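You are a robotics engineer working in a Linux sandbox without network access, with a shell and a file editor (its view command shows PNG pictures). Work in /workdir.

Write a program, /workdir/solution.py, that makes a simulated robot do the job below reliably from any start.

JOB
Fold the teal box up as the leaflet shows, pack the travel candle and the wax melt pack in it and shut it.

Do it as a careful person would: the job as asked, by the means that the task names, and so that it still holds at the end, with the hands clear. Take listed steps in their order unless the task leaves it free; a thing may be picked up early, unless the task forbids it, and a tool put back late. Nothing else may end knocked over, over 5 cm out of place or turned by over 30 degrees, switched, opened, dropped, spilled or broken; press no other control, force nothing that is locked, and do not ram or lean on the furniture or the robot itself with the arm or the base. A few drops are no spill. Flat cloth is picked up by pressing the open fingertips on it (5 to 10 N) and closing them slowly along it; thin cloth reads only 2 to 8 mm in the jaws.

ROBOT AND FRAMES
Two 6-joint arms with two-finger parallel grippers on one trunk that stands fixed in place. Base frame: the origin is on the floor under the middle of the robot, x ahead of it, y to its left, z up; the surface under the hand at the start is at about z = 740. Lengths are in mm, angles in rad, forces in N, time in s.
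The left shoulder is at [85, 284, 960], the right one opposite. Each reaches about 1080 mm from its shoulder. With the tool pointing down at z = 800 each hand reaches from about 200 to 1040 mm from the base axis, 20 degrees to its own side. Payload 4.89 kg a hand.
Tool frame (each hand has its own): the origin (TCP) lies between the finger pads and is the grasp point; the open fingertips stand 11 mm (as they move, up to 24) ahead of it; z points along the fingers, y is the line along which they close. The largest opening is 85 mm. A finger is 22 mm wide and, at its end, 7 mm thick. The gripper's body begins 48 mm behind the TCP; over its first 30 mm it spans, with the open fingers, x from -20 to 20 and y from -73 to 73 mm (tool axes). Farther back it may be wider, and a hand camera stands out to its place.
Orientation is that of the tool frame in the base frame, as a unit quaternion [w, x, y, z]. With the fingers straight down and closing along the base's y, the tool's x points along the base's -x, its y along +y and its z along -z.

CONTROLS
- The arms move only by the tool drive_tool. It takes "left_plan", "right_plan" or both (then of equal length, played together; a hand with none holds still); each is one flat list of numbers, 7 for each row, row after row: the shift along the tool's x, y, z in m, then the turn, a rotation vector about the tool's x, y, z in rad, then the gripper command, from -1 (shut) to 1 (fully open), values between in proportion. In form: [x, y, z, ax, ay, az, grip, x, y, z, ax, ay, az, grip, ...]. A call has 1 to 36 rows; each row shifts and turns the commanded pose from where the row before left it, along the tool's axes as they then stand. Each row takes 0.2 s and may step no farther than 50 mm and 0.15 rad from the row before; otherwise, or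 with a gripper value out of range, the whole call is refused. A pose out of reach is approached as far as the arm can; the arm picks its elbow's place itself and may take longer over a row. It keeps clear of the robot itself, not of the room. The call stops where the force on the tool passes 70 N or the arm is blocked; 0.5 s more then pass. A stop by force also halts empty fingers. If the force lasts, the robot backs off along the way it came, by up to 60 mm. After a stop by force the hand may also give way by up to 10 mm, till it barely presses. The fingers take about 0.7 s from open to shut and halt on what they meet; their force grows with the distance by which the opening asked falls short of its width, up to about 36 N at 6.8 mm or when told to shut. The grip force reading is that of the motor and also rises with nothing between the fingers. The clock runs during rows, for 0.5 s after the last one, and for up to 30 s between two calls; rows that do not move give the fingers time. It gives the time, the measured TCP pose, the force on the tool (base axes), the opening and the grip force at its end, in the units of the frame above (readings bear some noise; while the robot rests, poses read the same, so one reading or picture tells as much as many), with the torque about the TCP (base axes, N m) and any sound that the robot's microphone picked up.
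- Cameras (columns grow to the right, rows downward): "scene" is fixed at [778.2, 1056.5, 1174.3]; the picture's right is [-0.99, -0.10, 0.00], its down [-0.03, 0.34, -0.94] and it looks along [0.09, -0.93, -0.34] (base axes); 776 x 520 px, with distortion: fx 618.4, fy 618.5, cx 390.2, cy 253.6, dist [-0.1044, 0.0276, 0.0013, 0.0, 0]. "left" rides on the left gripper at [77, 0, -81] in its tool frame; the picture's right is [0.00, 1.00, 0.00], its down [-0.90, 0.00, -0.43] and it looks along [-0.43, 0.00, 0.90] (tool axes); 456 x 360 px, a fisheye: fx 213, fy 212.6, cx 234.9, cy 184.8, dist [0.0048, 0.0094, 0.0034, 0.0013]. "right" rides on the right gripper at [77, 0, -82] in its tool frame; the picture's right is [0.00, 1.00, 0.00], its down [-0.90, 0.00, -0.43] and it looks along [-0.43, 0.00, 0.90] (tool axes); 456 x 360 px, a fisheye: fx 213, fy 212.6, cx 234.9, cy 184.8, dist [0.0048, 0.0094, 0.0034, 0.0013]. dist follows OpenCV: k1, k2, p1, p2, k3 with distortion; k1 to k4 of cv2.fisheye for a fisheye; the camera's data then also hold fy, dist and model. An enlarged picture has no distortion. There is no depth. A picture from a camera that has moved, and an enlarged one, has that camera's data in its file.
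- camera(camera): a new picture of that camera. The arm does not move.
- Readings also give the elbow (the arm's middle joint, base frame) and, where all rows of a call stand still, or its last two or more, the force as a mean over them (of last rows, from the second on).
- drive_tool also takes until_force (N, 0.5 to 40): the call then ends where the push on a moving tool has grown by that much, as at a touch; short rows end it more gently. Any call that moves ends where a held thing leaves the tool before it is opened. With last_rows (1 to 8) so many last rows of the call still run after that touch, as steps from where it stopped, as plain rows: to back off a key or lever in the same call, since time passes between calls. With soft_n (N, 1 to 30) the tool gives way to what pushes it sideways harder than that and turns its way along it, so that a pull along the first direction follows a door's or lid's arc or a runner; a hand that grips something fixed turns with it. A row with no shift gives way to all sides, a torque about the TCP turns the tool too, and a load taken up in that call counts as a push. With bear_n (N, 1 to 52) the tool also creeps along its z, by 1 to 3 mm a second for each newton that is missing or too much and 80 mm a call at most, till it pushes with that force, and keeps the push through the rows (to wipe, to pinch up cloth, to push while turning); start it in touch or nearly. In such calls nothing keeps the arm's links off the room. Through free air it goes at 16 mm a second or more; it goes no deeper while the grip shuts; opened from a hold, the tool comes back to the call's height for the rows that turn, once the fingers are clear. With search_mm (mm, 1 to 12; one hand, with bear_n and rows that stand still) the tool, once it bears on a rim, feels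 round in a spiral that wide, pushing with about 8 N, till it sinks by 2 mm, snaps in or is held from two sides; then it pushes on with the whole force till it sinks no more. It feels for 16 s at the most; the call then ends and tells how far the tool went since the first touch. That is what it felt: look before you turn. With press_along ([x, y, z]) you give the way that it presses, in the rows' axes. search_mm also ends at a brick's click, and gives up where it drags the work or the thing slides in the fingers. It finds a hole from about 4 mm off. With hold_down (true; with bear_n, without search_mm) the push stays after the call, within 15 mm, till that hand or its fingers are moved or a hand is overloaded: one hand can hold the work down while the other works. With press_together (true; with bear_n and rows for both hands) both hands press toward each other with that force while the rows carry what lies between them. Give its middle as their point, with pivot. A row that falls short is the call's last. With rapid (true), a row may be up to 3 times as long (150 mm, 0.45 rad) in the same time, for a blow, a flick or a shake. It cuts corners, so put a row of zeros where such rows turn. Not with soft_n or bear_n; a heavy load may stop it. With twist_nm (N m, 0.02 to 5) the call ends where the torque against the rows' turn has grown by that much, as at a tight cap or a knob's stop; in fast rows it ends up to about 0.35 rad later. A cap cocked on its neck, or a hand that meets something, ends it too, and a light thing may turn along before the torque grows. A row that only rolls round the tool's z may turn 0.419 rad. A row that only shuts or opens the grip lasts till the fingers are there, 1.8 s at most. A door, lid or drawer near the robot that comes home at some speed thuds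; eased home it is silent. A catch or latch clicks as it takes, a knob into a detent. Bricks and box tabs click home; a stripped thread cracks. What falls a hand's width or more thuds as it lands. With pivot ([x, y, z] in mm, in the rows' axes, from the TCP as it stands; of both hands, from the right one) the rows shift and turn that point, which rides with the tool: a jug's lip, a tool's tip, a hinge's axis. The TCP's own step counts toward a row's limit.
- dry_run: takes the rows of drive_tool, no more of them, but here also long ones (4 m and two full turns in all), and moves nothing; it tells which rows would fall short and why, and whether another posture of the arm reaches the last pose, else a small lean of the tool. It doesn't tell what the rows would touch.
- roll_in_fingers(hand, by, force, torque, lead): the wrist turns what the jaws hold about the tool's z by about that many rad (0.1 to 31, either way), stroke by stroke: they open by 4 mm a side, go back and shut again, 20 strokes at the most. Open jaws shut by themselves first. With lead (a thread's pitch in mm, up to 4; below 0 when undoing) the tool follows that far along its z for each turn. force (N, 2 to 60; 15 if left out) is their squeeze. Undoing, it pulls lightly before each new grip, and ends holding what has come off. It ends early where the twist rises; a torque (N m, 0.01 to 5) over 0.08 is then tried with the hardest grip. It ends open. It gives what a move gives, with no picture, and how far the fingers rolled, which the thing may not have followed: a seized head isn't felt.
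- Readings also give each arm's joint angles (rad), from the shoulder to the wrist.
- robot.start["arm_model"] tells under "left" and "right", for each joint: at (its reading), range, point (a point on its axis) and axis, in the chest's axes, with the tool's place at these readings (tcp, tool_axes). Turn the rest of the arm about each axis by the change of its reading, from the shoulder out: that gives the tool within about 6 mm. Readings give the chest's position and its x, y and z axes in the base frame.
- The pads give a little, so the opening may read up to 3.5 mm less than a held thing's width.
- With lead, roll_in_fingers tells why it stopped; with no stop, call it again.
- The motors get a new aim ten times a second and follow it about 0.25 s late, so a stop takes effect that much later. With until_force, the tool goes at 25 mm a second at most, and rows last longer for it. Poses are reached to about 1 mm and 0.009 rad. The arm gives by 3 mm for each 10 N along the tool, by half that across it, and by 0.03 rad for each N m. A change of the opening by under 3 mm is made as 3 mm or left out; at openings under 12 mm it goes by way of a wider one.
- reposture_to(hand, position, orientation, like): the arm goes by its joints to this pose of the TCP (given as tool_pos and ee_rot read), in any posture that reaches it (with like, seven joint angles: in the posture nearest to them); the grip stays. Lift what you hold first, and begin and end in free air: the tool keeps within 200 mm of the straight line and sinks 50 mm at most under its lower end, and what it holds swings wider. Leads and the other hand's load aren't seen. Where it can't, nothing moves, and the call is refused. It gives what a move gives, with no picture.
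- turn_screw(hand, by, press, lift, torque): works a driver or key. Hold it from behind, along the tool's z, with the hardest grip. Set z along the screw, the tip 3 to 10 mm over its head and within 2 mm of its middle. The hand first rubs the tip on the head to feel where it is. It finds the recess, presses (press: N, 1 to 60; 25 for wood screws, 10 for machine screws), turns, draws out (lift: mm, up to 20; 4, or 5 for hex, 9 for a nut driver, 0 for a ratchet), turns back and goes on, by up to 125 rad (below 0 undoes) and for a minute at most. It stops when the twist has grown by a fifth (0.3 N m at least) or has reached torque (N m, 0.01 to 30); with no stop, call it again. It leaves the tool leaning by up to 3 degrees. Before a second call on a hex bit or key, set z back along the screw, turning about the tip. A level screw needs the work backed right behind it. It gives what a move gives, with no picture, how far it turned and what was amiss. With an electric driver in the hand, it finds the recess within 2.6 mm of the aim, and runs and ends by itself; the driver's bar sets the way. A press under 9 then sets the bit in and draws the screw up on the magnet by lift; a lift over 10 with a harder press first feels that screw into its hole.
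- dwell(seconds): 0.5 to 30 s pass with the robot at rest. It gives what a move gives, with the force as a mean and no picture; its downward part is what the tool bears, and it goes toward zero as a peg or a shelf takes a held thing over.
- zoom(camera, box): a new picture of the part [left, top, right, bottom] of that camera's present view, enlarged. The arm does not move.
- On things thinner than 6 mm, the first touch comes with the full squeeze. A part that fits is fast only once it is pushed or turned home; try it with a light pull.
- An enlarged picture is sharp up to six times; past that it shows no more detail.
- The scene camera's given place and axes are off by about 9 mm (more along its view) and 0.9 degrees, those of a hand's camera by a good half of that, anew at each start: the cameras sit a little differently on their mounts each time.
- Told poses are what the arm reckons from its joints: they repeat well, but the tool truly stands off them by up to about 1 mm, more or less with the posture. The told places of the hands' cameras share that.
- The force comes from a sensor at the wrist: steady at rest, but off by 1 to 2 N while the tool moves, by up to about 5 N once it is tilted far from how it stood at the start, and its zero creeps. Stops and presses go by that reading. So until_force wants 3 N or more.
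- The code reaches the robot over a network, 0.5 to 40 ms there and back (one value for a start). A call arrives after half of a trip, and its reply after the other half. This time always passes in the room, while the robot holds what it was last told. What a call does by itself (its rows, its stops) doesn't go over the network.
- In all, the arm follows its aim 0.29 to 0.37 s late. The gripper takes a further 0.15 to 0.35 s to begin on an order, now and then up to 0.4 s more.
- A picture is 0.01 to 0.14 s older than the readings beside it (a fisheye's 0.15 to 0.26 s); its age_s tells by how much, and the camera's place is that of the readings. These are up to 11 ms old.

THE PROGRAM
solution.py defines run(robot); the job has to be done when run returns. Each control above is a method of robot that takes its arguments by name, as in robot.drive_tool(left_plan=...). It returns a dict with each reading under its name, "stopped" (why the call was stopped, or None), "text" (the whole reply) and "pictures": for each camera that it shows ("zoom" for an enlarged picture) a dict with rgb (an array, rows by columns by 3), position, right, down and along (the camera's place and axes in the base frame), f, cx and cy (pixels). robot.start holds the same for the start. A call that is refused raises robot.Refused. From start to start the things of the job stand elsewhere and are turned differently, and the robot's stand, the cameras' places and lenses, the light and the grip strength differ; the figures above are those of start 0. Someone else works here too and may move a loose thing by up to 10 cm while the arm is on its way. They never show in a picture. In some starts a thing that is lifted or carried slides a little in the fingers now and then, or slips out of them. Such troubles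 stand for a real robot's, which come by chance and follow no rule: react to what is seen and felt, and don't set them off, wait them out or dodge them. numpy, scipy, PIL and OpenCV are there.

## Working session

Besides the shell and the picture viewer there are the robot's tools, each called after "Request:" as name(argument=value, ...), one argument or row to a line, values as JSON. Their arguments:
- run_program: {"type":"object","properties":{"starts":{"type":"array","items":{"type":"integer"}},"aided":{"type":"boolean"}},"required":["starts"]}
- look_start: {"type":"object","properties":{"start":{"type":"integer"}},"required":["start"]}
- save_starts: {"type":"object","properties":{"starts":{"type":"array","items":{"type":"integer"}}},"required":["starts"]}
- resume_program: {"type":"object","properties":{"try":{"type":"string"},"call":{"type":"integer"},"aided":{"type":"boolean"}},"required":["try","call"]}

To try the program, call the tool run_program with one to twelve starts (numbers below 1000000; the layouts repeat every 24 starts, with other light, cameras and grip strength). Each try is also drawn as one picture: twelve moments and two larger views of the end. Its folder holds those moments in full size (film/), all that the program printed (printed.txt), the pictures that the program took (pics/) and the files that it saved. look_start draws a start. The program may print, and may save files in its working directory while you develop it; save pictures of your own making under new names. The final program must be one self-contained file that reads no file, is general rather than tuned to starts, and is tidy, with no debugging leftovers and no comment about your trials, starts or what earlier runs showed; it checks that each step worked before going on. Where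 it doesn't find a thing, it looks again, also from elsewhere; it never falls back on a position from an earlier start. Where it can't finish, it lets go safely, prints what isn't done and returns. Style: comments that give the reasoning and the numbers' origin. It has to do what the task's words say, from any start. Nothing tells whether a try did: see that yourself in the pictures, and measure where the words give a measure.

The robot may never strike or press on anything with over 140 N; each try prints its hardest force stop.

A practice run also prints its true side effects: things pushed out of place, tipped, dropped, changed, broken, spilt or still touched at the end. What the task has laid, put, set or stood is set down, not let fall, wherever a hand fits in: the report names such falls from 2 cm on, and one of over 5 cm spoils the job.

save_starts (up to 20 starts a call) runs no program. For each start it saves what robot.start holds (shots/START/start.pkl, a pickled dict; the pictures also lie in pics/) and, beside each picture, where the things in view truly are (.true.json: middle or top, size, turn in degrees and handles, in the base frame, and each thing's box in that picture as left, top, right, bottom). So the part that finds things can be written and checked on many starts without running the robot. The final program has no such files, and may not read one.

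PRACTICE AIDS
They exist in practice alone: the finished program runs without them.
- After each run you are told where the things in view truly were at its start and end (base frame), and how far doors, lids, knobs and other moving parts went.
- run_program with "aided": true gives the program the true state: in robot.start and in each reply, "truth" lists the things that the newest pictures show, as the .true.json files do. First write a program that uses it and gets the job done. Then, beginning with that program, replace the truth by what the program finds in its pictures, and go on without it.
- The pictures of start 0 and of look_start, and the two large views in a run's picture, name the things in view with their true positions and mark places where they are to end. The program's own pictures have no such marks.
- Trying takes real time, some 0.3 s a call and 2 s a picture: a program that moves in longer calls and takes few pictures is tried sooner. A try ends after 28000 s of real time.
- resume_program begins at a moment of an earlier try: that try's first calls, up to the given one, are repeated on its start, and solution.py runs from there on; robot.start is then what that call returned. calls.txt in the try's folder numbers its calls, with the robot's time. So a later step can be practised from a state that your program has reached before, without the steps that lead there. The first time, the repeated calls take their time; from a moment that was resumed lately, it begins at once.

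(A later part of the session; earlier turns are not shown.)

Request:
run_program(
  starts=[49,50,52,54,57,60,61,63,67,69,70,71],
  aided=true,
)

```text
start 49: the program ran to its end; ended at 754 s after 407 calls; force stops 0; side effects: none; picture: runs/050_start49/film.png
truly, at the start (base frame, mm): teal box middle [758.0, 51.0, 741.0], turned 20.0 degrees; travel candle middle [919.0, 281.0, 754.0], turned -113.0 degrees; teal box inside top [758.0, 52.0, 743.0], turned 20.0 degrees; wax melt pack middle [1036.0, 7.0, 751.0], turned -150.0 degrees; teal box left front ear middle [693.0, -66.0, 741.0], turned to -0.0 degrees (shut 90.0, open 0.0); teal box lid flap middle [675.0, 275.0, 741.0], turned to 0.0 degrees (shut 90.0, open 0.0); teal box left lid wing middle [614.0, 175.0, 741.0], turned to 0.0 degrees (shut 90.0, open 0.0); teal box left side middle [663.0, 15.0, 741.0], turned to 0.0 degrees (shut 90.0, open 0.0); teal box lid middle [701.0, 205.0, 741.0], turned to -0.0 degrees (shut 90.0, open 0.0); teal box left back ear middle [634.0, 94.0, 741.0], turned to 0.0 degrees (shut 90.0, open 0.0); teal box inner wall middle [805.0, -73.0, 741.0], turned to 0.0 degrees (shut 90.0, open 0.0); teal box wall top middle [796.0, -51.0, 741.0], turned to -0.0 degrees (shut 90.0, open 0.0); teal box front wall middle [788.0, -29.0, 741.0], turned to -0.0 degrees (shut 90.0, open 0.0)
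truly, at the end (base frame, mm): teal box middle [699.0, -31.0, 741.0], turned 0.0 degrees; teal box inside top [699.0, -29.0, 743.0], turned 0.0 degrees; teal box wall top middle [699.0, -92.0, 783.0], turned to 84.0 degrees (shut 90.0, open 0.0); teal box front wall middle [699.0, -95.0, 762.0], turned to 89.3 degrees (shut 90.0, open 0.0); teal box lid flap middle [699.0, -84.0, 772.0], turned to 88.1 degrees (shut 90.0, open 0.0); teal box lid middle [699.0, -24.0, 785.0], turned to 90.7 degrees (shut 90.0, open 0.0); teal box left lid wing middle [623.0, -27.0, 770.0], turned to 93.4 degrees (shut 90.0, open 0.0); teal box left side middle [618.0, -31.0, 762.0], turned to 90.3 degrees (shut 90.0, open 0.0); teal box back wall middle [699.0, 34.0, 762.0], turned to 86.6 degrees (shut 90.0, open 0.0); teal box right side middle [781.0, -31.0, 762.0], turned to 90.6 degrees (shut 90.0, open 0.0)
truly, parts that move: teal box left front ear turns from 90 (shut) to 0 (open) degrees: -0 at the start, -59 to 155.5 on the way, 89.5 at the end; teal box lid flap turns from 90 (shut) to 0 (open) degrees: 0 at the start, 0 to 101.6 on the way, 88.1 at the end; teal box left lid wing turns from 90 (shut) to 0 (open) degrees: 0 at the start, 0 to 161.7 on the way, 93.4 at the end; teal box left side turns from 90 (shut) to 0 (open) degrees: 0 at the start, 0 to 154.7 on the way, 90.3 at the end; teal box lid turns from 90 (shut) to 0 (open) degrees: -0 at the start, -1.9 to 90.7 on the way, 90.7 at the end; teal box left back ear turns from 90 (shut) to 0 (open) degrees: 0 at the start, -59 to 155.3 on the way, 89.3 at the end; teal box inner wall turns from 90 (shut) to 0 (open) degrees: 0 at the start, 0 to 109.1 on the way, 94.9 at the end; teal box wall top turns from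 90 (shut) to 0 (open) degrees: -0 at the start, -0 to 98.5 on the way, 84 at the end
  c61 items tra[768.0, 380.0] err[2.0, -1.0] z14 wax[650.0, 418.0] err[1.0, -2.0],-0 z11
## 2 lay the blank over the table's edge c61 t70 real356
c70 t73 loc (178,51,20) sup0.96/547 err(-0.8,0.1,0.3)
c79 t90 loc (110,-43,-8) sup0.97/561 err(-0.9,1.4,-0.6)
c93 t112 loc (51,-32,-65) sup0.92/431 err(0.2,0.0,0.3)
c106 t130 loc (11,-5,-88) sup0.95/412 err(-0.4,0.2,-0.6)
c119 t144 loc (9,-1,-89) sup0.90/486 err(0.7,0.9,-0.4)
c128 t152 calib (9,-1,-89) sup0.89/680 err(0.7,1.3,-0.5)
   mounts {'left': [0.1, 0.7, 9.4, 0.2, -0.7, 0.2], 'right': [0.3, 6.4, 6.6, 0.2, 0.6, 0.5]}
## 3 raise the sides c128 t152 real921
c143 t185 loc (10,0,-90) sup0.94/670 err(-0.1,1.5,-0.5) RS90 RF-32 RB-32
c158 t218 loc (11,-1,-89) sup0.99/667 err(0.8,1.3,-0.4) LS89 RS90 LF-28 RF-32 LB-28 RB-32
## 4 turn in the front ears c158 t218 real1213
c173 t250 loc (13,-1,-89) sup0.99/654 err(0.7,1.6,-0.3) LS83 RS90 LF89 RF-32 LB-28 RB-32
c188 t281 loc (13,-0,-89) sup0.98/644 err(0.2,1.5,-0.4) LS83 RS83 LF89 RF88 LB-28 RB-32
## 5 roll the front wall over c188 t281 real1511
## 6 press its tabs home c208 t326 real1720
c222 t355 loc (150,-1,-270) sup0.95/508 err(-0.9,-0.2,-0.1) LB-28 RB-32
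   c227 HEARD click, click
## 7 turn in the back ears c229 t367 real1878
c244 t398 loc (152,-1,-270) sup0.98/537 err(-0.7,-0.6,-0.0) LB89 RB-32 WT84[88]
c259 t430 loc (152,-0,-270) sup0.98/528 err(-0.5,-0.4,-0.0) LB89 RB90[92] WT84[88]
## 8 raise the back wall c259 t430 real2199
c275 t467 loc (153,-1,-270) sup0.94/444 err(-0.6,-1.0,-0.2) WT84[88] BW40 LID1
## 9 fold the lid's wings and flap c275 t467 real2389
c302 t530 loc (153,-0,-270) sup0.99/586 err(-0.5,-0.1,-0.2) WT84[88] BW8 LID0 LW94[91]
c317 t562 loc (154,-1,-270) sup0.99/598 err(-0.5,-0.5,-0.2) WT84[88] BW9 LID0 RW94
c331 t589 loc (154,-0,-270) sup0.98/613 err(-0.5,-1.0,-0.2) WT84[88] BW10 LID0 FL57
c347 t627 loc (155,0,-271) sup0.94/474 err(-0.8,-1.4,-0.5) WT84[88] BW45 LID1 FL57[51]
## 10 pack the candle and the wax melts c347 t627 real3195
   c358 picked travel candle left w52.8 F17.6 lean0
   c365 items tra[732.0, 40.0] err[0.0, 6.0] z17 wax[650.0, 418.0] err[1.0, -2.0],-0 z11
   c371 picked wax melt pack left w41.2 F14.3 lean0
   c378 items tra[732.0, 40.0] err[0.0, 6.0] z17 wax[734.0, -34.0] err[4.0, 0.0],1 z14
## 11 shut the lid c378 t687 real3549
c392 t709 loc (121,-29,-360) sup0.94/400 err(0.6,0.1,-0.0) WT84[88] BW44[41] LID0[5] FL57[51]
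c407 t754 loc (121,-32,-360) sup0.96/385 err(0.6,-0.6,0.0) WT84[88] BW87 LID91 FL88
## done c407 t754 real3866

start 50: the program ran to its end; ended at 714 s after 354 calls; force stops 0; side effects: none; picture: runs/050_start50/film.png
truly, at the start (base frame, mm): teal box middle [777.0, -17.0, 741.0], turned -107.0 degrees; travel candle middle [902.0, 254.0, 754.0], turned -113.0 degrees; teal box inside top [779.0, -17.0, 743.0], turned -107.0 degrees; wax melt pack middle [869.0, -218.0, 751.0], turned 143.0 degrees; teal box left front ear middle [724.0, 106.0, 741.0], turned to -0.0 degrees (shut 90.0, open 0.0); teal box inner wall middle [651.0, 22.0, 741.0], turned to 0.0 degrees (shut 90.0, open 0.0); teal box wall top middle [673.0, 15.0, 741.0], turned to -0.0 degrees (shut 90.0, open 0.0); teal box front wall middle [696.0, 8.0, 741.0], turned to -0.0 degrees (shut 90.0, open 0.0); teal box left side middle [807.0, 81.0, 741.0], turned to 0.0 degrees (shut 90.0, open 0.0)
truly, at the end (base frame, mm): teal box inside top [699.0, -28.0, 743.0], turned 0.0 degrees; teal box wall top middle [700.0, -91.0, 783.0], turned to 83.4 degrees (shut 90.0, open 0.0); teal box front wall middle [700.0, -94.0, 762.0], turned to 89.3 degrees (shut 90.0, open 0.0); teal box lid flap middle [700.0, -83.0, 772.0], turned to 88.1 degrees (shut 90.0, open 0.0); teal box inner wall middle [700.0, -87.0, 763.0], turned to 95.5 degrees (shut 90.0, open 0.0); teal box left lid wing middle [624.0, -26.0, 770.0], turned to 94.2 degrees (shut 90.0, open 0.0); teal box lid middle [699.0, -22.0, 785.0], turned to 90.6 degrees (shut 90.0, open 0.0); teal box left side middle [618.0, -30.0, 762.0], turned to 89.6 degrees (shut 90.0, open 0.0); teal box back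 wall middle [699.0, 35.0, 762.0], turned to 86.7 degrees (shut 90.0, open 0.0); teal box right side middle [781.0, -29.0, 762.0], turned to 88.6 degrees (shut 90.0, open 0.0)
truly, parts that move: teal box left front ear turns from 90 (shut) to 0 (open) degrees: -0 at the start, -50.7 to 154.3 on the way, 89.5 at the end; teal box inner wall turns from 90 (shut) to 0 (open) degrees: 0 at the start, 0 to 108 on the way, 95.5 at the end; teal box wall top turns from 90 (shut) to 0 (open) degrees: -0 at the start, -0 to 98.6 on the way, 83.4 at the end; teal box front wall turns from 90 (shut) to 0 (open) degrees: -0 at the start, -0 to 90.8 on the way, 89.3 at the end; teal box left side turns from 90 (shut) to 0 (open) degrees: 0 at the start, 0 to 152.3 on the way, 89.6 at the end; teal box right side turns from 90 (shut) to 0 (open) degrees: 0 at the start, 0 to 147 on the way, 88.6 at the end; teal box right back ear turns from 90 (shut) to 0 (open) degrees: 0 at the start, -30 to 154.2 on the way, 89.2 at the end; teal box right front ear turns from 90 (shut) to 0 (open) degrees: -0 at the start, -30.1 to 153.8 on the way, 89.5 at the end
.0, -343.0] err[2.0, 1.0],0 z11
   c32 picked travel candle left w52.8 F19.1 lean0
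   c40 items tra[689.0, 343.0] err[4.0, 1.0] z14 wax[690.0, -343.0] err[2.0, 1.0],0 z11
## 2 lay the blank over the table's edge c40 t66 real325
c44 t70 loc (200,-17,-107) sup0.89/418 err(-0.2,1.5,0.0)
c53 t87 loc (25,2,-93) sup0.87/495 err(0.0,1.2,0.5)
c66 t100 loc (10,-0,-90) sup0.90/495 err(0.3,0.6,-0.3)
c75 t108 calib (9,-0,-90) sup0.89/680 err(0.4,-0.3,-0.3)
   mounts {'left': [0.3, 0.2, 5.1, 0.4, -0.4, 0.4], 'right': [-0.0, 4.3, 1.2, 0.5, 0.2, 0.0]}
## 3 raise the sides c75 t108 real595
c90 t141 loc (10,1,-90) sup0.93/661 err(0.4,0.1,-0.3) RS86 RF-14 RB-14
c105 t175 loc (11,-0,-90) sup0.98/655 err(0.2,0.2,-0.2) LS88 RS86 LF-23 RF-14 LB-23 RB-14
## 4 turn in the front ears c105 t175 real960
c120 t207 loc (12,0,-90) sup0.98/644 err(-0.1,0.8,-0.1) LS82 RS86 LF88 RF-14 LB-23 RB-14
c135 t237 loc (12,0,-90) sup0.97/635 err(-0.0,1.2,-0.1) LS82 RS79 LF88 RF88 LB-23 RB-14
## 5 roll the front wall over c135 t237 real1224
## 6 press its tabs home c155 t283 real1411
c169 t312 loc (149,-0,-270) sup0.94/505 err(-0.2,0.6,0.2) LB-23[-26] RB-14[-19]
   c174 HEARD click, click
## 7 turn in the back ears c176 t325 real1567
c191 t357 loc (150,1,-270) sup0.95/537 err(0.6,0.0,0.4) LB89[91] RB-14 WT84[88] IW95[92]
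c206 t390 loc (150,0,-270) sup0.95/533 err(0.3,0.7,0.4) LB89[91] RB88 WT84[88] IW95[92]
## 8 raise the back wall c206 t390 real1847
c222 t426 loc (151,0,-270) sup0.94/444 err(0.1,-0.2,0.2) WT84[88] BW40 LID1
## 9 fold the lid's wings and flap c222 t426 real2012
c249 t489 loc (152,1,-270) sup0.97/586 err(-0.2,0.2,0.2) WT84[88] BW8 LID0 LW94[92]
c264 t520 loc (152,1,-270) sup0.96/634 err(-0.4,-0.2,0.2) WT84[88] BW9 LID0[2] RW91[88]
c278 t547 loc (153,1,-270) sup0.95/617 err(-0.4,0.3,0.2) WT84[88] BW10 LID0 FL56
c294 t586 loc (153,1,-270) sup0.93/486 err(-0.2,-0.1,-0.0) WT84[88] BW45 LID1 FL56[53]
## 10 pack the candle and the wax melts c294 t586 real2814
   c305 picked travel candle left w52.8 F18.3 lean0
   c312 items tra[730.0, 40.0] err[-1.0, 6.0] z17 wax[690.0, -343.0] err[2.0, 1.0],0 z11
   c318 picked wax melt pack right w41.5 F17.8 lean0
   c325 items tra[730.0, 40.0] err[-1.0, 6.0] z17 wax[732.0, -34.0] err[5.0, -0.0],0 z14
## 11 shut the lid c325 t646 real3036
c339 t669 loc (121,-29,-360) sup0.89/412 err(0.5,0.4,0.3) WT83[88] IW96[92] BW44 LID1[3] FL56[50]
c354 t714 loc (121,-31,-360) sup0.94/376 err(0.8,-0.6,0.3) WT83[88] IW96[92] BW87 LID91 FL88
## done c354 t714 real3362

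start 52: the program ran to its end; ended at 707 s after 354 calls; force stops 0; side effects: none; picture: runs/050_start52/film.png
truly, at the start (base frame, mm): teal box middle [694.0, 57.0, 741.0], turned -86.0 degrees; travel candle middle [719.0, 297.0, 754.0], turned 152.0 degrees; teal box inside top [695.0, 57.0, 743.0], turned -86.0 degrees; wax melt pack middle [886.0, -186.0, 751.0], turned -28.0 degrees; teal box left front ear middle [600.0, 153.0, 741.0], turned to -0.0 degrees (shut 90.0, open 0.0); teal box left side middle [687.0, 159.0, 741.0], turned to 0.0 degrees (shut 90.0, open 0.0); teal box right front ear middle [614.0, -50.0, 741.0], turned to -0.0 degrees (shut 90.0, open 0.0); teal box right side middle [701.0, -45.0, 741.0], turned to 0.0 degrees (shut 90.0, open 0.0); teal box front wall middle [609.0, 51.0, 741.0], turned to -0.0 degrees (shut 90.0, open 0.0); teal box wall top middle [585.0, 50.0, 741.0], turned to -0.0 degrees (shut 90.0, open 0.0); teal box inner wall middle [562.0, 48.0, 741.0], turned to 0.0 degrees (shut 90.0, open 0.0); teal box left back ear middle [770.0, 165.0, 741.0], turned to 0.0 degrees (shut 90.0, open 0.0); teal box right back ear middle [784.0, -39.0, 741.0], turned to 0.0 degrees (shut 90.0, open 0.0); teal box back wall middle [778.0, 63.0, 741.0], turned to -0.0 degrees (shut 90.0, open 0.0); teal box left lid wing middle [854.0, 161.0, 741.0], turned to 0.0 degrees (shut 90.0, open 0.0); teal box right lid wing middle [866.0, -23.0, 741.0], turned to 0.0 degrees (shut 90.0, open 0.0)
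truly, at the end (base frame, mm): teal box middle [601.0, -29.0, 741.0], turned 0.0 degrees; teal box inside top [601.0, -27.0, 743.0], turned 0.0 degrees; teal box wall top middle [601.0, -90.0, 783.0], turned to 87.5 degrees (shut 90.0, open 0.0); teal box front wall middle [601.0, -93.0, 762.0], turned to 89.3 degrees (shut 90.0, open 0.0); teal box lid flap middle [601.0, -82.0, 769.0], turned to 87.3 degrees (shut 90.0, open 0.0); teal box inner wall middle [601.0, -86.0, 763.0], turned to 91.5 degrees (shut 90.0, open 0.0); teal box back wall middle [601.0, 36.0, 762.0], turned to 86.8 degrees (shut 90.0, open 0.0); teal box lid middle [601.0, -22.0, 784.0], turned to 91.7 degrees (shut 90.0, open 0.0); teal box left lid wing middle [525.0, -24.0, 769.0], turned to 91.4 degrees (shut 90.0, open 0.0); teal box left side middle [520.0, -29.0, 762.0], turned to 90.6 degrees (shut 90.0, open 0.0); teal box right side middle [682.0, -29.0, 762.0], turned to 90.6 degrees (shut 90.0, open 0.0)
truly, parts that move: teal box left front ear turns from 90 (shut) to 0 (open) degrees: -0 at the start, -65.4 to 154 on the way, 89.5 at the end; teal box left side turns from 90 (shut) to 0 (open) degrees: 0 at the start, 0 to 156.7 on the way, 90.6 at the end; teal box right front ear turns from 90 (shut) to 0 (open) degrees: -0 at the start, -63.9 to 153.2 on the way, 89.5 at the end; teal box right side turns from 90 (shut) to 0 (open) degrees: 0 at the start, 0 to 156.2 on the way, 90.6 at the end; teal box front wall turns from 90 (shut) to 0 (open) degrees: -0 at the start, -0.2 to 90.8 on the way, 89.3 at the end; teal box wall top turns from 90 (shut) to 0 (open) degrees: -0 at the start, -0 to 98.6 on the way, 87.5 at the end; teal box inner wall turns from 90 (shut)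 to 0 (open) degrees: 0 at the start, 0 to 108.4 on the way, 91.5 at the end; teal box left back ear turns from 90 (shut) to 0 (open) degrees: 0 at the start, -65.4 to 156.7 on the way, 89.3 at the end
eal70
   c18 picked travel candle left w52.8 F18.5 lean0
   c26 items tra[590.0, 342.0] err[5.0, 0.0] z14 wax[887.0, -185.0] err[1.0, 1.0],0 z11
   c32 picked wax melt pack right w41.2 F15.5 lean0
   c40 items tra[590.0, 342.0] err[5.0, 0.0] z14 wax[593.0, -341.0] err[4.0, 2.0],1 z11
## 2 lay the blank over the table's edge c40 t66 real302
c44 t69 loc (215,56,-86) sup0.84/454 err(0.7,1.8,0.1)
c53 t86 loc (26,1,-87) sup0.83/506 err(1.2,1.2,-0.3)
c66 t99 loc (11,0,-90) sup0.85/493 err(1.0,1.8,0.3)
c75 t107 calib (9,1,-90) sup0.87/680 err(0.4,0.4,-0.0)
   mounts {'left': [3.3, 2.9, 5.0, 0.2, -0.6, 0.2], 'right': [-1.8, -0.7, -1.3, -0.1, 0.3, -0.0]}
## 3 raise the sides c75 t107 real541
c90 t140 loc (10,1,-90) sup0.93/672 err(0.6,0.5,-0.2) RS90 RF-31 RB-31
c105 t173 loc (12,1,-90) sup0.99/671 err(0.2,0.9,-0.1) LS90 RS90 LF-32 RF-31 LB-32 RB-31
## 4 turn in the front ears c105 t173 real891
c120 t204 loc (13,1,-90) sup0.98/650 err(0.4,0.7,-0.1) LS84 RS90 LF88 RF-31 LB-32 RB-31
c135 t235 loc (13,1,-90) sup0.97/647 err(0.5,0.6,-0.0) LS84 RS83 LF88 RF88 LB-32 RB-31
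## 5 roll the front wall over c135 t235 real1126
## 6 press its tabs home c155 t280 real1307
c169 t309 loc (151,1,-270) sup0.96/507 err(-0.4,-0.4,-0.2) LB-32[-34] RB-31
   c174 HEARD click, click
## 7 turn in the back ears c176 t322 real1452
c191 t354 loc (152,1,-270) sup0.96/551 err(-0.4,0.1,-0.1) LB90 RB-31
c206 t385 loc (152,0,-270) sup0.97/541 err(-0.6,-0.4,-0.2) LB90[92] RB90
## 8 raise the back wall c206 t385 real1712
c222 t420 loc (153,1,-270) sup0.97/413 err(-0.4,0.2,-0.3) BW40 LID1
## 9 fold the lid's wings and flap c222 t420 real1854
c249 t482 loc (153,1,-270) sup0.97/586 err(-0.3,1.1,-0.4) BW8 LID0 LW92[89]
c264 t514 loc (153,0,-270) sup0.98/620 err(-0.5,0.7,-0.4) BW9 LID0[2] RW93[91]
c278 t541 loc (154,0,-270) sup0.97/631 err(-0.6,0.2,-0.4) BW10 LID0 FL55
c294 t580 loc (155,1,-271) sup0.94/454 err(-0.9,0.4,-0.6) BW45 LID1 FL55[52]
## 10 pack the candle and the wax melts c294 t580 real2610
   c305 picked travel candle left w52.8 F17.7 lean0
   c312 items tra[633.0, 40.0] err[-2.0, 6.0] z17 wax[593.0, -341.0] err[4.0, 2.0],1 z11
   c318 picked wax melt pack right w41.2 F15.9 lean0
   c325 items tra[633.0, 40.0] err[-2.0, 5.0] z17 wax[635.0, -34.0] err[4.0, -1.0],0 z14
## 11 shut the lid c325 t640 real2803
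c339 t662 loc (121,-29,-360) sup0.92/403 err(1.0,1.3,-0.1) BW43[39] LID0[8] FL55[48]
c354 t707 loc (121,-29,-360) sup0.94/406 err(0.7,-0.4,-0.2) BW87 LID92 FL87[90]
## done c354 t707 real3083

start 54: the program ran to its end; ended at 726 s after 381 calls; force stops 0; side effects: none; picture: runs/050_start54/film.png
truly, at the start (base frame, mm): teal box middle [726.0, -68.0, 741.0], turned 153.0 degrees; travel candle middle [995.0, -157.0, 754.0], turned -23.0 degrees; teal box inside top [725.0, -69.0, 743.0], turned 153.0 degrees; wax melt pack middle [963.0, -33.0, 751.0], turned -175.0 degrees; teal box lid flap middle [618.0, -282.0, 741.0], turned to 0.0 degrees (shut 90.0, open 0.0); teal box right lid wing middle [569.0, -176.0, 741.0], turned to 0.0 degrees (shut 90.0, open 0.0); teal box right front ear middle [673.0, 55.0, 741.0], turned to -0.0 degrees (shut 90.0, open 0.0); teal box lid middle [652.0, -215.0, 741.0], turned to -0.0 degrees (shut 90.0, open 0.0); teal box right side middle [634.0, -22.0, 741.0], turned to 0.0 degrees (shut 90.0, open 0.0); teal box right back ear middle [597.0, -97.0, 741.0], turned to 0.0 degrees (shut 90.0, open 0.0); teal box back wall middle [688.0, -143.0, 741.0], turned to -0.0 degrees (shut 90.0, open 0.0); teal box left lid wing middle [733.0, -258.0, 741.0], turned to 0.0 degrees (shut 90.0, open 0.0); teal box inner wall middle [785.0, 51.0, 741.0], turned to 0.0 degrees (shut 90.0, open 0.0); teal box wall top middle [774.0, 30.0, 741.0], turned to -0.0 degrees (shut 90.0, open 0.0); teal box front wall middle [763.0, 8.0, 741.0], turned to -0.0 degrees (shut 90.0, open 0.0); teal box left back ear middle [779.0, -188.0, 741.0], turned to 0.0 degrees (shut 90.0, open 0.0)
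truly, at the end (base frame, mm): teal box middle [699.0, -28.0, 741.0], turned 0.0 degrees; teal box inside top [699.0, -26.0, 743.0], turned 0.0 degrees; teal box wall top middle [699.0, -89.0, 783.0], turned to 84.8 degrees (shut 90.0, open 0.0); teal box front wall middle [699.0, -93.0, 762.0], turned to 89.3 degrees (shut 90.0, open 0.0); teal box lid flap middle [699.0, -81.0, 769.0], turned to 87.3 degrees (shut 90.0, open 0.0); teal box inner wall middle [699.0, -85.0, 763.0], turned to 94.2 degrees (shut 90.0, open 0.0); teal box back wall middle [699.0, 37.0, 762.0], turned to 86.8 degrees (shut 90.0, open 0.0); teal box lid middle [699.0, -21.0, 784.0], turned to 91.7 degrees (shut 90.0, open 0.0); teal box left lid wing middle [623.0, -24.0, 769.0], turned to 94.2 degrees (shut 90.0, open 0.0); teal box left side middle [617.0, -28.0, 762.0], turned to 88.8 degrees (shut 90.0, open 0.0); teal box right side middle [780.0, -28.0, 762.0], turned to 90.2 degrees (shut 90.0, open 0.0); leaflet middle [1038.0, 300.0, 873.0], turned -79.0 degrees
truly, parts that move: teal box lid flap turns from 90 (shut) to 0 (open) degrees: 0 at the start, 0 to 98.9 on the way, 87.3 at the end; teal box right lid wing turns from 90 (shut) to 0 (open) degrees: 0 at the start, 0 to 161 on the way, 93.3 at the end; teal box right front ear turns from 90 (shut) to 0 (open) degrees: -0 at the start, -64.6 to 152.6 on the way, 89.5 at the end; teal box lid turns from 90 (shut) to 0 (open) degrees: -0 at the start, -2 to 91.7 on the way, 91.7 at the end; teal box right side turns from 90 (shut) to 0 (open) degrees: 0 at the start, 0 to 156.4 on the way, 90.2 at the end; teal box right back ear turns from 90 (shut) to 0 (open) degrees: 0 at the start, -64.5 to 157.3 on the way, 89.3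 at the end; teal box back wall turns from 90 (shut) to 0 (open) degrees: -0 at the start, -0.2 to 90.6 on the way, 86.8 at the end; teal box left lid wing turns from 90 (shut) to 0 (open) degrees: 0 at the start, 0 to 162.5 on the way, 94.2 at the end
.0, 2.0],-1 z11
## 2 lay the blank over the table's edge c51 t70 real330
c56 t74 loc (147,-65,153) sup0.88/462 err(1.6,-2.4,0.1)
c66 t92 loc (94,35,203) sup0.88/539 err(1.0,-2.0,-0.6)
c70 t95 loc (98,37,203) sup0.85/448 err(-3.3,-1.7,-0.9)
c80 t113 loc (12,20,259) sup0.89/480 err(-2.4,-1.8,-0.1)
c93 t127 loc (10,3,269) sup0.87/496 err(-3.0,0.6,-0.3)
c102 t135 calib (9,1,269) sup0.86/680 err(-1.1,0.4,-0.1)
   mounts {'left': [2.5, 1.0, -6.3, 0.1, -0.2, 0.4], 'right': [-4.2, 5.2, -4.0, -0.0, 0.2, 0.6]}
## 3 raise the sides c102 t135 real745
c117 t168 loc (11,2,269) sup0.92/674 err(-0.9,-0.0,-0.3) RS90[88] RF-31 RB-31
c132 t201 loc (12,1,269) sup0.98/656 err(-1.1,0.3,-0.1) LS86[83] RS90 LF-13 RF-31 LB-13 RB-31
## 4 turn in the front ears c132 t201 real1016
c147 t231 loc (13,1,269) sup0.96/652 err(-1.8,0.8,-0.0) LS78 RS90[88] LF90 RF-31 LB-13 RB-31
c162 t261 loc (14,1,269) sup0.96/645 err(-1.8,0.7,-0.1) LS78 RS83[81] LF90 RF87 LB-13 RB-31
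## 5 roll the front wall over c162 t261 real1236
## 6 press its tabs home c182 t304 real1400
c196 t334 loc (150,5,90) sup0.95/510 err(1.5,-0.4,0.2) LB-13[-18] RB-31[-35]
   c201 HEARD click, click
## 7 turn in the back ears c203 t346 real1539
c218 t377 loc (150,5,90) sup0.96/545 err(1.1,0.3,0.3) LB88[91] RB-31 WT85[88]
c233 t408 loc (150,5,90) sup0.95/545 err(1.1,-0.1,0.3) LB88[91] RB90[92] WT85[88]
## 8 raise the back wall c233 t408 real1794
c249 t444 loc (151,5,90) sup0.94/454 err(1.0,0.5,0.1) WT85[88] BW40 LID1
## 9 fold the lid's wings and flap c249 t444 real1940
c276 t504 loc (151,5,90) sup0.93/615 err(1.1,0.9,-0.0) WT85[88] BW8[6] LID0[3] LW94[91]
c291 t534 loc (152,5,90) sup0.92/635 err(0.9,0.3,-0.0) WT85[88] BW9[6] LID0[4] LW94[91] RW93[91]
c305 t560 loc (152,5,90) sup0.92/638 err(1.1,-0.1,0.0) WT85[88] BW10[7] LID0[3] LW94[91] FL55
c321 t598 loc (153,6,90) sup0.86/476 err(0.7,-0.2,-0.3) WT85[88] BW45 LID1 LW94[91] FL55[52]
## 10 pack the candle and the wax melts c321 t598 real2680
   c332 picked travel candle right w52.3 F17.7 lean0
   c339 items tra[730.0, -34.0] err[0.0, -6.0] z17 wax[770.0, -382.0] err[-2.0, 2.0],-1 z11
   c345 picked wax melt pack right w41.7 F10.1 lean0
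   c352 items tra[730.0, -34.0] err[0.0, -6.0] z17 wax[733.0, 40.0] err[4.0, 0.0],0 z14
## 11 shut the lid c352 t659 real2924
c366 t681 loc (120,-26,0) sup0.79/378 err(1.4,3.3,0.1) WT85[88] BW44[48] LID1[-4] LW94[91] FL55[51]
c381 t726 loc (121,-26,-0) sup0.82/428 err(1.2,2.3,-0.0) WT85[88] BW87 LID92 LW94[91] FL87[90]
## done c381 t726 real3193

start 57: the program ran to its end; ended at 774 s after 389 calls; force stops 0; side effects: none; picture: runs/050_start57/film.png
truly, at the start (base frame, mm): teal box middle [666.0, -178.0, 741.0], turned 139.0 degrees; travel candle middle [949.0, -58.0, 754.0], turned 122.0 degrees; teal box inside top [665.0, -179.0, 743.0], turned 139.0 degrees; wax melt pack middle [957.0, -256.0, 751.0], turned -150.0 degrees; teal box lid flap middle [510.0, -359.0, 741.0], turned to 0.0 degrees (shut 90.0, open 0.0); teal box lid middle [559.0, -303.0, 741.0], turned to -0.0 degrees (shut 90.0, open 0.0); teal box left lid wing middle [627.0, -365.0, 741.0], turned to 0.0 degrees (shut 90.0, open 0.0); teal box right lid wing middle [487.0, -244.0, 741.0], turned to 0.0 degrees (shut 90.0, open 0.0); teal box back wall middle [611.0, -242.0, 741.0], turned to -0.0 degrees (shut 90.0, open 0.0); teal box left back ear middle [688.0, -308.0, 741.0], turned to 0.0 degrees (shut 90.0, open 0.0); teal box right back ear middle [534.0, -175.0, 741.0], turned to 0.0 degrees (shut 90.0, open 0.0); teal box right front ear middle [645.0, -46.0, 741.0], turned to -0.0 degrees (shut 90.0, open 0.0); teal box left side middle [743.0, -245.0, 741.0], turned to 0.0 degrees (shut 90.0, open 0.0); teal box right side middle [589.0, -111.0, 741.0], turned to 0.0 degrees (shut 90.0, open 0.0); teal box inner wall middle [752.0, -78.0,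 741.0], turned to -0.0 degrees (shut 90.0, open 0.0); teal box wall top middle [737.0, -96.0, 741.0], turned to -0.0 degrees (shut 90.0, open 0.0)
truly, at the end (base frame, mm): teal box middle [650.0, -37.0, 741.0], turned 0.0 degrees; teal box inside top [650.0, -35.0, 743.0], turned 0.0 degrees; teal box wall top middle [650.0, -98.0, 783.0], turned to 83.7 degrees (shut 90.0, open 0.0); teal box front wall middle [650.0, -101.0, 762.0], turned to 89.3 degrees (shut 90.0, open 0.0); teal box lid flap middle [650.0, -89.0, 774.0], turned to 88.5 degrees (shut 90.0, open 0.0); teal box lid middle [650.0, -29.0, 786.0], turned to 89.9 degrees (shut 90.0, open 0.0); teal box left lid wing middle [574.0, -33.0, 771.0], turned to 91.8 degrees (shut 90.0, open 0.0); teal box left side middle [568.0, -37.0, 762.0], turned to 89.3 degrees (shut 90.0, open 0.0); teal box back wall middle [650.0, 28.0, 762.0], turned to 86.6 degrees (shut 90.0, open 0.0); leaflet middle [931.0, 427.0, 873.0], turned -91.0 degrees; teal box right side middle [731.0, -37.0, 762.0], turned to 90.2 degrees (shut 90.0, open 0.0)
truly, parts that move: teal box lid flap turns from 90 (shut) to 0 (open) degrees: 0 at the start, 0 to 101 on the way, 88.5 at the end; teal box lid turns from 90 (shut) to 0 (open) degrees: -0 at the start, -1.9 to 89.9 on the way, 89.9 at the end; teal box left lid wing turns from 90 (shut) to 0 (open) degrees: 0 at the start, 0 to 159.2 on the way, 91.8 at the end; teal box right lid wing turns from 90 (shut) to 0 (open) degrees: 0 at the start, 0 to 162.9 on the way, 94 at the end; teal box back wall turns from 90 (shut) to 0 (open) degrees: -0 at the start, -0.3 to 90.7 on the way, 86.6 at the end; teal box left back ear turns from 90 (shut) to 0 (open) degrees: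 0 at the start, -53.4 to 154.4 on the way, 89.2 at the end; teal box right back ear turns from 90 (shut) to 0 (open) degrees: 0 at the start, -58.8 to 155 on the way, 89.3 at the end; teal box right front ear turns from 90 (shut) to 0 (open) degrees: -0 at the start, -58.9 to 153.7 on the way, 89.5 at the end
 the table's edge c44 t71 real338
c51 t76 loc (137,-178,139) sup0.90/572 err(0.6,-0.0,0.2)
c61 t98 loc (137,52,172) sup0.91/535 err(0.7,1.7,-0.5)
c75 t120 loc (62,44,230) sup0.93/651 err(0.5,0.1,-0.0)
c88 t140 loc (10,10,265) sup0.89/468 err(-0.7,-0.1,-0.9)
c101 t154 loc (9,1,270) sup0.81/511 err(-0.5,-0.3,-0.0)
c110 t162 calib (10,-0,270) sup0.87/680 err(0.2,0.8,-0.1)
   mounts {'left': [-3.0, -1.2, -8.9, 0.4, 0.4, -0.5], 'right': [1.7, 3.9, -8.9, 0.1, -0.1, -0.3]}
## 3 raise the sides c110 t162 real875
c125 t195 loc (12,1,270) sup0.90/676 err(-0.1,1.5,-0.1) RS89[87] RF-28 RB-28
c140 t228 loc (12,0,270) sup0.97/671 err(0.5,0.3,-0.2) LS88[86] RS89 LF-25 RF-28 LB-25 RB-28
## 4 turn in the front ears c140 t228 real1134
c155 t259 loc (14,0,270) sup0.97/652 err(-0.4,0.7,0.0) LS82 RS89 LF89 RF-28 LB-25 RB-28
c170 t290 loc (15,1,270) sup0.96/642 err(0.4,1.9,-0.1) LS82[80] RS82 LF89 RF88 LB-25 RB-28
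## 5 roll the front wall over c170 t290 real1378
## 6 press its tabs home c190 t336 real1549
c204 t366 loc (149,1,90) sup0.94/523 err(-0.2,-1.4,0.3) LB-25[-28] RB-28[-31]
   c209 HEARD click, click
## 7 turn in the back ears c211 t379 real1699
c226 t410 loc (150,1,90) sup0.95/538 err(0.2,-0.3,0.4) LB88[92] RB-28 WT84[88] IW95[92]
c241 t442 loc (151,1,90) sup0.95/531 err(0.1,-0.8,0.3) LB88[92] RB89[91] WT84[88] IW95[92]
## 8 raise the back wall c241 t442 real1945
c257 t479 loc (151,1,90) sup0.96/460 err(-0.9,-0.2,0.2) LB88[92] WT84[88] BW41 LID1
## 9 fold the lid's wings and flap c257 t479 real2113
c284 t545 loc (152,2,90) sup0.97/617 err(-0.4,-0.1,0.1) LB88[92] WT84[88] BW8 LID0[3] LW92[90]
c299 t575 loc (152,2,90) sup0.96/645 err(-0.5,-0.3,0.1) LB88[92] WT84[88] BW9[6] LID0[4] RW94[92]
c313 t602 loc (153,2,90) sup0.96/643 err(-0.4,-0.5,0.2) LB88[92] WT84[88] BW10[7] LID0[3] FL56
c329 t641 loc (153,2,90) sup0.91/483 err(0.1,-0.3,-0.0) LB88[92] WT84[88] BW45 LID1 FL56
## 10 pack the candle and the wax melts c329 t641 real2854
   c340 picked travel candle right w52.5 F17.9 lean0
   c347 items tra[679.0, -38.0] err[0.0, -8.0] z17 wax[597.0, -498.0] err[1.0, -2.0],0 z11
   c353 picked wax melt pack right w41.6 F8.8 lean0
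   c360 items tra[679.0, -38.0] err[0.0, -8.0] z17 wax[681.0, 35.0] err[4.0, -1.0],0 z14
## 11 shut the lid c360 t705 real3070
c374 t728 loc (121,-29,-0) sup0.81/414 err(0.7,1.3,-0.0) LB88[92] WT84[88] IW95[92] BW44[47] LID1[-2] FL56[51]
c389 t774 loc (121,-37,-0) sup0.90/412 err(0.3,-0.1,-0.1) WT84[88] IW95[92] BW87 LID90 FL88
## done c389 t774 real3412

start 60: the program ran to its end; ended at 718 s after 366 calls; force stops 0; side effects: none; picture: runs/050_start60/film.png
truly, at the start (base frame, mm): teal box middle [734.0, -19.0, 741.0], turned -18.0 degrees; travel candle middle [760.0, 417.0, 754.0], turned 16.0 degrees; teal box inside top [735.0, -17.0, 743.0], turned -18.0 degrees; wax melt pack middle [990.0, -10.0, 751.0], turned 146.0 degrees; teal box left front ear middle [611.0, -70.0, 741.0], turned to -0.0 degrees (shut 90.0, open 0.0); teal box inner wall middle [694.0, -145.0, 741.0], turned to 0.0 degrees (shut 90.0, open 0.0); teal box wall top middle [701.0, -122.0, 741.0], turned to -0.0 degrees (shut 90.0, open 0.0); teal box front wall middle [709.0, -99.0, 741.0], turned to -0.0 degrees (shut 90.0, open 0.0); teal box left side middle [637.0, 12.0, 741.0], turned to 0.0 degrees (shut 90.0, open 0.0); teal box left lid wing middle [697.0, 168.0, 741.0], turned to 0.0 degrees (shut 90.0, open 0.0); teal box right front ear middle [805.0, -132.0, 741.0], turned to -0.0 degrees (shut 90.0, open 0.0); teal box lid flap middle [807.0, 209.0, 741.0], turned to 0.0 degrees (shut 90.0, open 0.0); teal box left back ear middle [663.0, 92.0, 741.0], turned to 0.0 degrees (shut 90.0, open 0.0); teal box right side middle [832.0, -50.0, 741.0], turned to 0.0 degrees (shut 90.0, open 0.0); teal box back wall middle [760.0, 62.0, 741.0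], turned to -0.0 degrees (shut 90.0, open 0.0); teal box lid middle [784.0, 138.0, 741.0], turned to -0.0 degrees (shut 90.0, open 0.0)
truly, at the end (base frame, mm): teal box middle [699.0, -30.0, 741.0], turned 0.0 degrees; teal box inside top [699.0, -28.0, 743.0], turned 0.0 degrees; teal box wall top middle [699.0, -91.0, 783.0], turned to 80.3 degrees (shut 90.0, open 0.0); teal box front wall middle [699.0, -94.0, 762.0], turned to 89.3 degrees (shut 90.0, open 0.0); teal box lid flap middle [699.0, -82.0, 774.0], turned to 88.5 degrees (shut 90.0, open 0.0); teal box inner wall middle [699.0, -87.0, 763.0], turned to 98.5 degrees (shut 90.0, open 0.0); teal box lid middle [699.0, -22.0, 786.0], turned to 89.9 degrees (shut 90.0, open 0.0); teal box left lid wing middle [623.0, -25.0, 771.0], turned to 91.6 degrees (shut 90.0, open 0.0); teal box left side middle [617.0, -29.0, 762.0], turned to 88.8 degrees (shut 90.0, open 0.0); teal box back wall middle [700.0, 36.0, 762.0], turned to 86.5 degrees (shut 90.0, open 0.0); teal box right side middle [781.0, -30.0, 762.0], turned to 88.6 degrees (shut 90.0, open 0.0)
truly, parts that move: teal box left front ear turns from 90 (shut) to 0 (open) degrees: -0 at the start, -43.4 to 154.6 on the way, 89.5 at the end; teal box inner wall turns from 90 (shut) to 0 (open) degrees: 0 at the start, 0 to 109.7 on the way, 98.5 at the end; teal box wall top turns from 90 (shut) to 0 (open) degrees: -0 at the start, -0 to 88.3 on the way, 80.3 at the end; teal box front wall turns from 90 (shut) to 0 (open) degrees: -0 at the start, -0.1 to 90 on the way, 89.3 at the end; teal box left side turns from 90 (shut) to 0 (open) degrees: 0 at the start, 0 to 150.4 on the way, 88.8 at the end; teal box left lid wing turns from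 90 (shut) to 0 (open) degrees: 0 at the start, 0 to 158.2 on the way, 91.6 at the end; teal box right front ear turns from 90 (shut) to 0 (open) degrees: -0 at the start, -38.7 to 154.5 on the way, 89.5 at the end; teal box lid flap turns from 90 (shut) to 0 (open) degrees: 0 at the start, 0 to 100.4 on the way, 88.5 at the end
 c35 items tra[761.0, 421.0] err[1.0, 4.0] z14 wax[687.0, -341.0] err[2.0, 2.0],-0 z11
## 2 lay the blank over the table's edge c35 t47 real215
c42 t51 loc (156,-18,-18) sup0.93/438 err(-0.3,0.8,0.4)
c52 t70 loc (61,-34,-59) sup0.93/475 err(-1.2,-0.2,-0.0)
c65 t88 loc (10,-6,-87) sup0.89/403 err(-0.5,0.3,-0.6)
c78 t102 loc (9,-1,-89) sup0.89/499 err(-0.5,0.8,-0.1)
c87 t110 calib (8,-2,-89) sup0.89/676 err(-0.2,0.2,-0.1)
   mounts {'left': [4.3, -3.3, 0.1, 0.2, -0.2, -0.5], 'right': [-5.2, 4.8, 4.9, 0.3, -0.3, -0.0]}
## 3 raise the sides c87 t110 real630
c102 t143 loc (10,-1,-89) sup0.94/665 err(0.1,-0.4,-0.1) RS87 RF-17 RB-17
c117 t176 loc (11,-2,-89) sup0.99/651 err(0.1,0.2,-0.0) LS87 RS87 LF-19 RF-17 LB-19 RB-17
## 4 turn in the front ears c117 t176 real983
c132 t208 loc (12,-2,-89) sup0.98/646 err(-0.6,0.1,0.1) LS80 RS87 LF89 RF-17 LB-19 RB-17
c147 t239 loc (13,-3,-89) sup0.97/640 err(-0.3,0.3,-0.0) LS80 RS80 LF88 RF88 LB-19 RB-17
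## 5 roll the front wall over c147 t239 real1242
## 6 press its tabs home c167 t285 real1445
c181 t316 loc (149,-3,-270) sup0.94/494 err(-0.0,0.1,0.2) LB-19[-24] RB-17[-22] WT72[78] IW106[102]
   c187 HEARD click, click
## 7 turn in the back ears c188 t328 real1609
c203 t359 loc (151,-3,-270) sup0.93/544 err(-1.0,0.2,0.4) LB88 RB-17 WT81[88] IW98[92]
c218 t390 loc (151,-3,-270) sup0.93/540 err(-0.5,0.2,0.4) LB88 RB88 WT81[88] IW98[92]
## 8 raise the back wall c218 t390 real1867
c234 t426 loc (152,-3,-270) sup0.90/470 err(0.5,0.4,0.4) WT81[88] BW41 LID1
## 9 fold the lid's wings and flap c234 t426 real2024
c261 t491 loc (152,-2,-270) sup0.96/581 err(-0.3,1.3,0.3) WT81[88] BW8 LID0 LW92[89]
c276 t523 loc (152,-2,-270) sup0.94/613 err(-0.4,0.8,0.4) WT81[88] BW9 LID0[2] RW90[88]
c290 t552 loc (153,-2,-270) sup0.95/611 err(-0.2,0.4,0.4) WT81[88] BW10 LID0 FL55
c306 t590 loc (153,-2,-270) sup0.89/507 err(-0.1,0.5,0.2) WT81[88] BW45 LID1 FL55[52]
## 10 pack the candle and the wax melts c306 t590 real2837
   c317 picked travel candle left w52.0 F17.4 lean0
   c324 items tra[729.0, 39.0] err[-1.0, 6.0] z17 wax[687.0, -341.0] err[2.0, 2.0],-0 z11
   c330 picked wax melt pack right w41.6 F10.3 lean0
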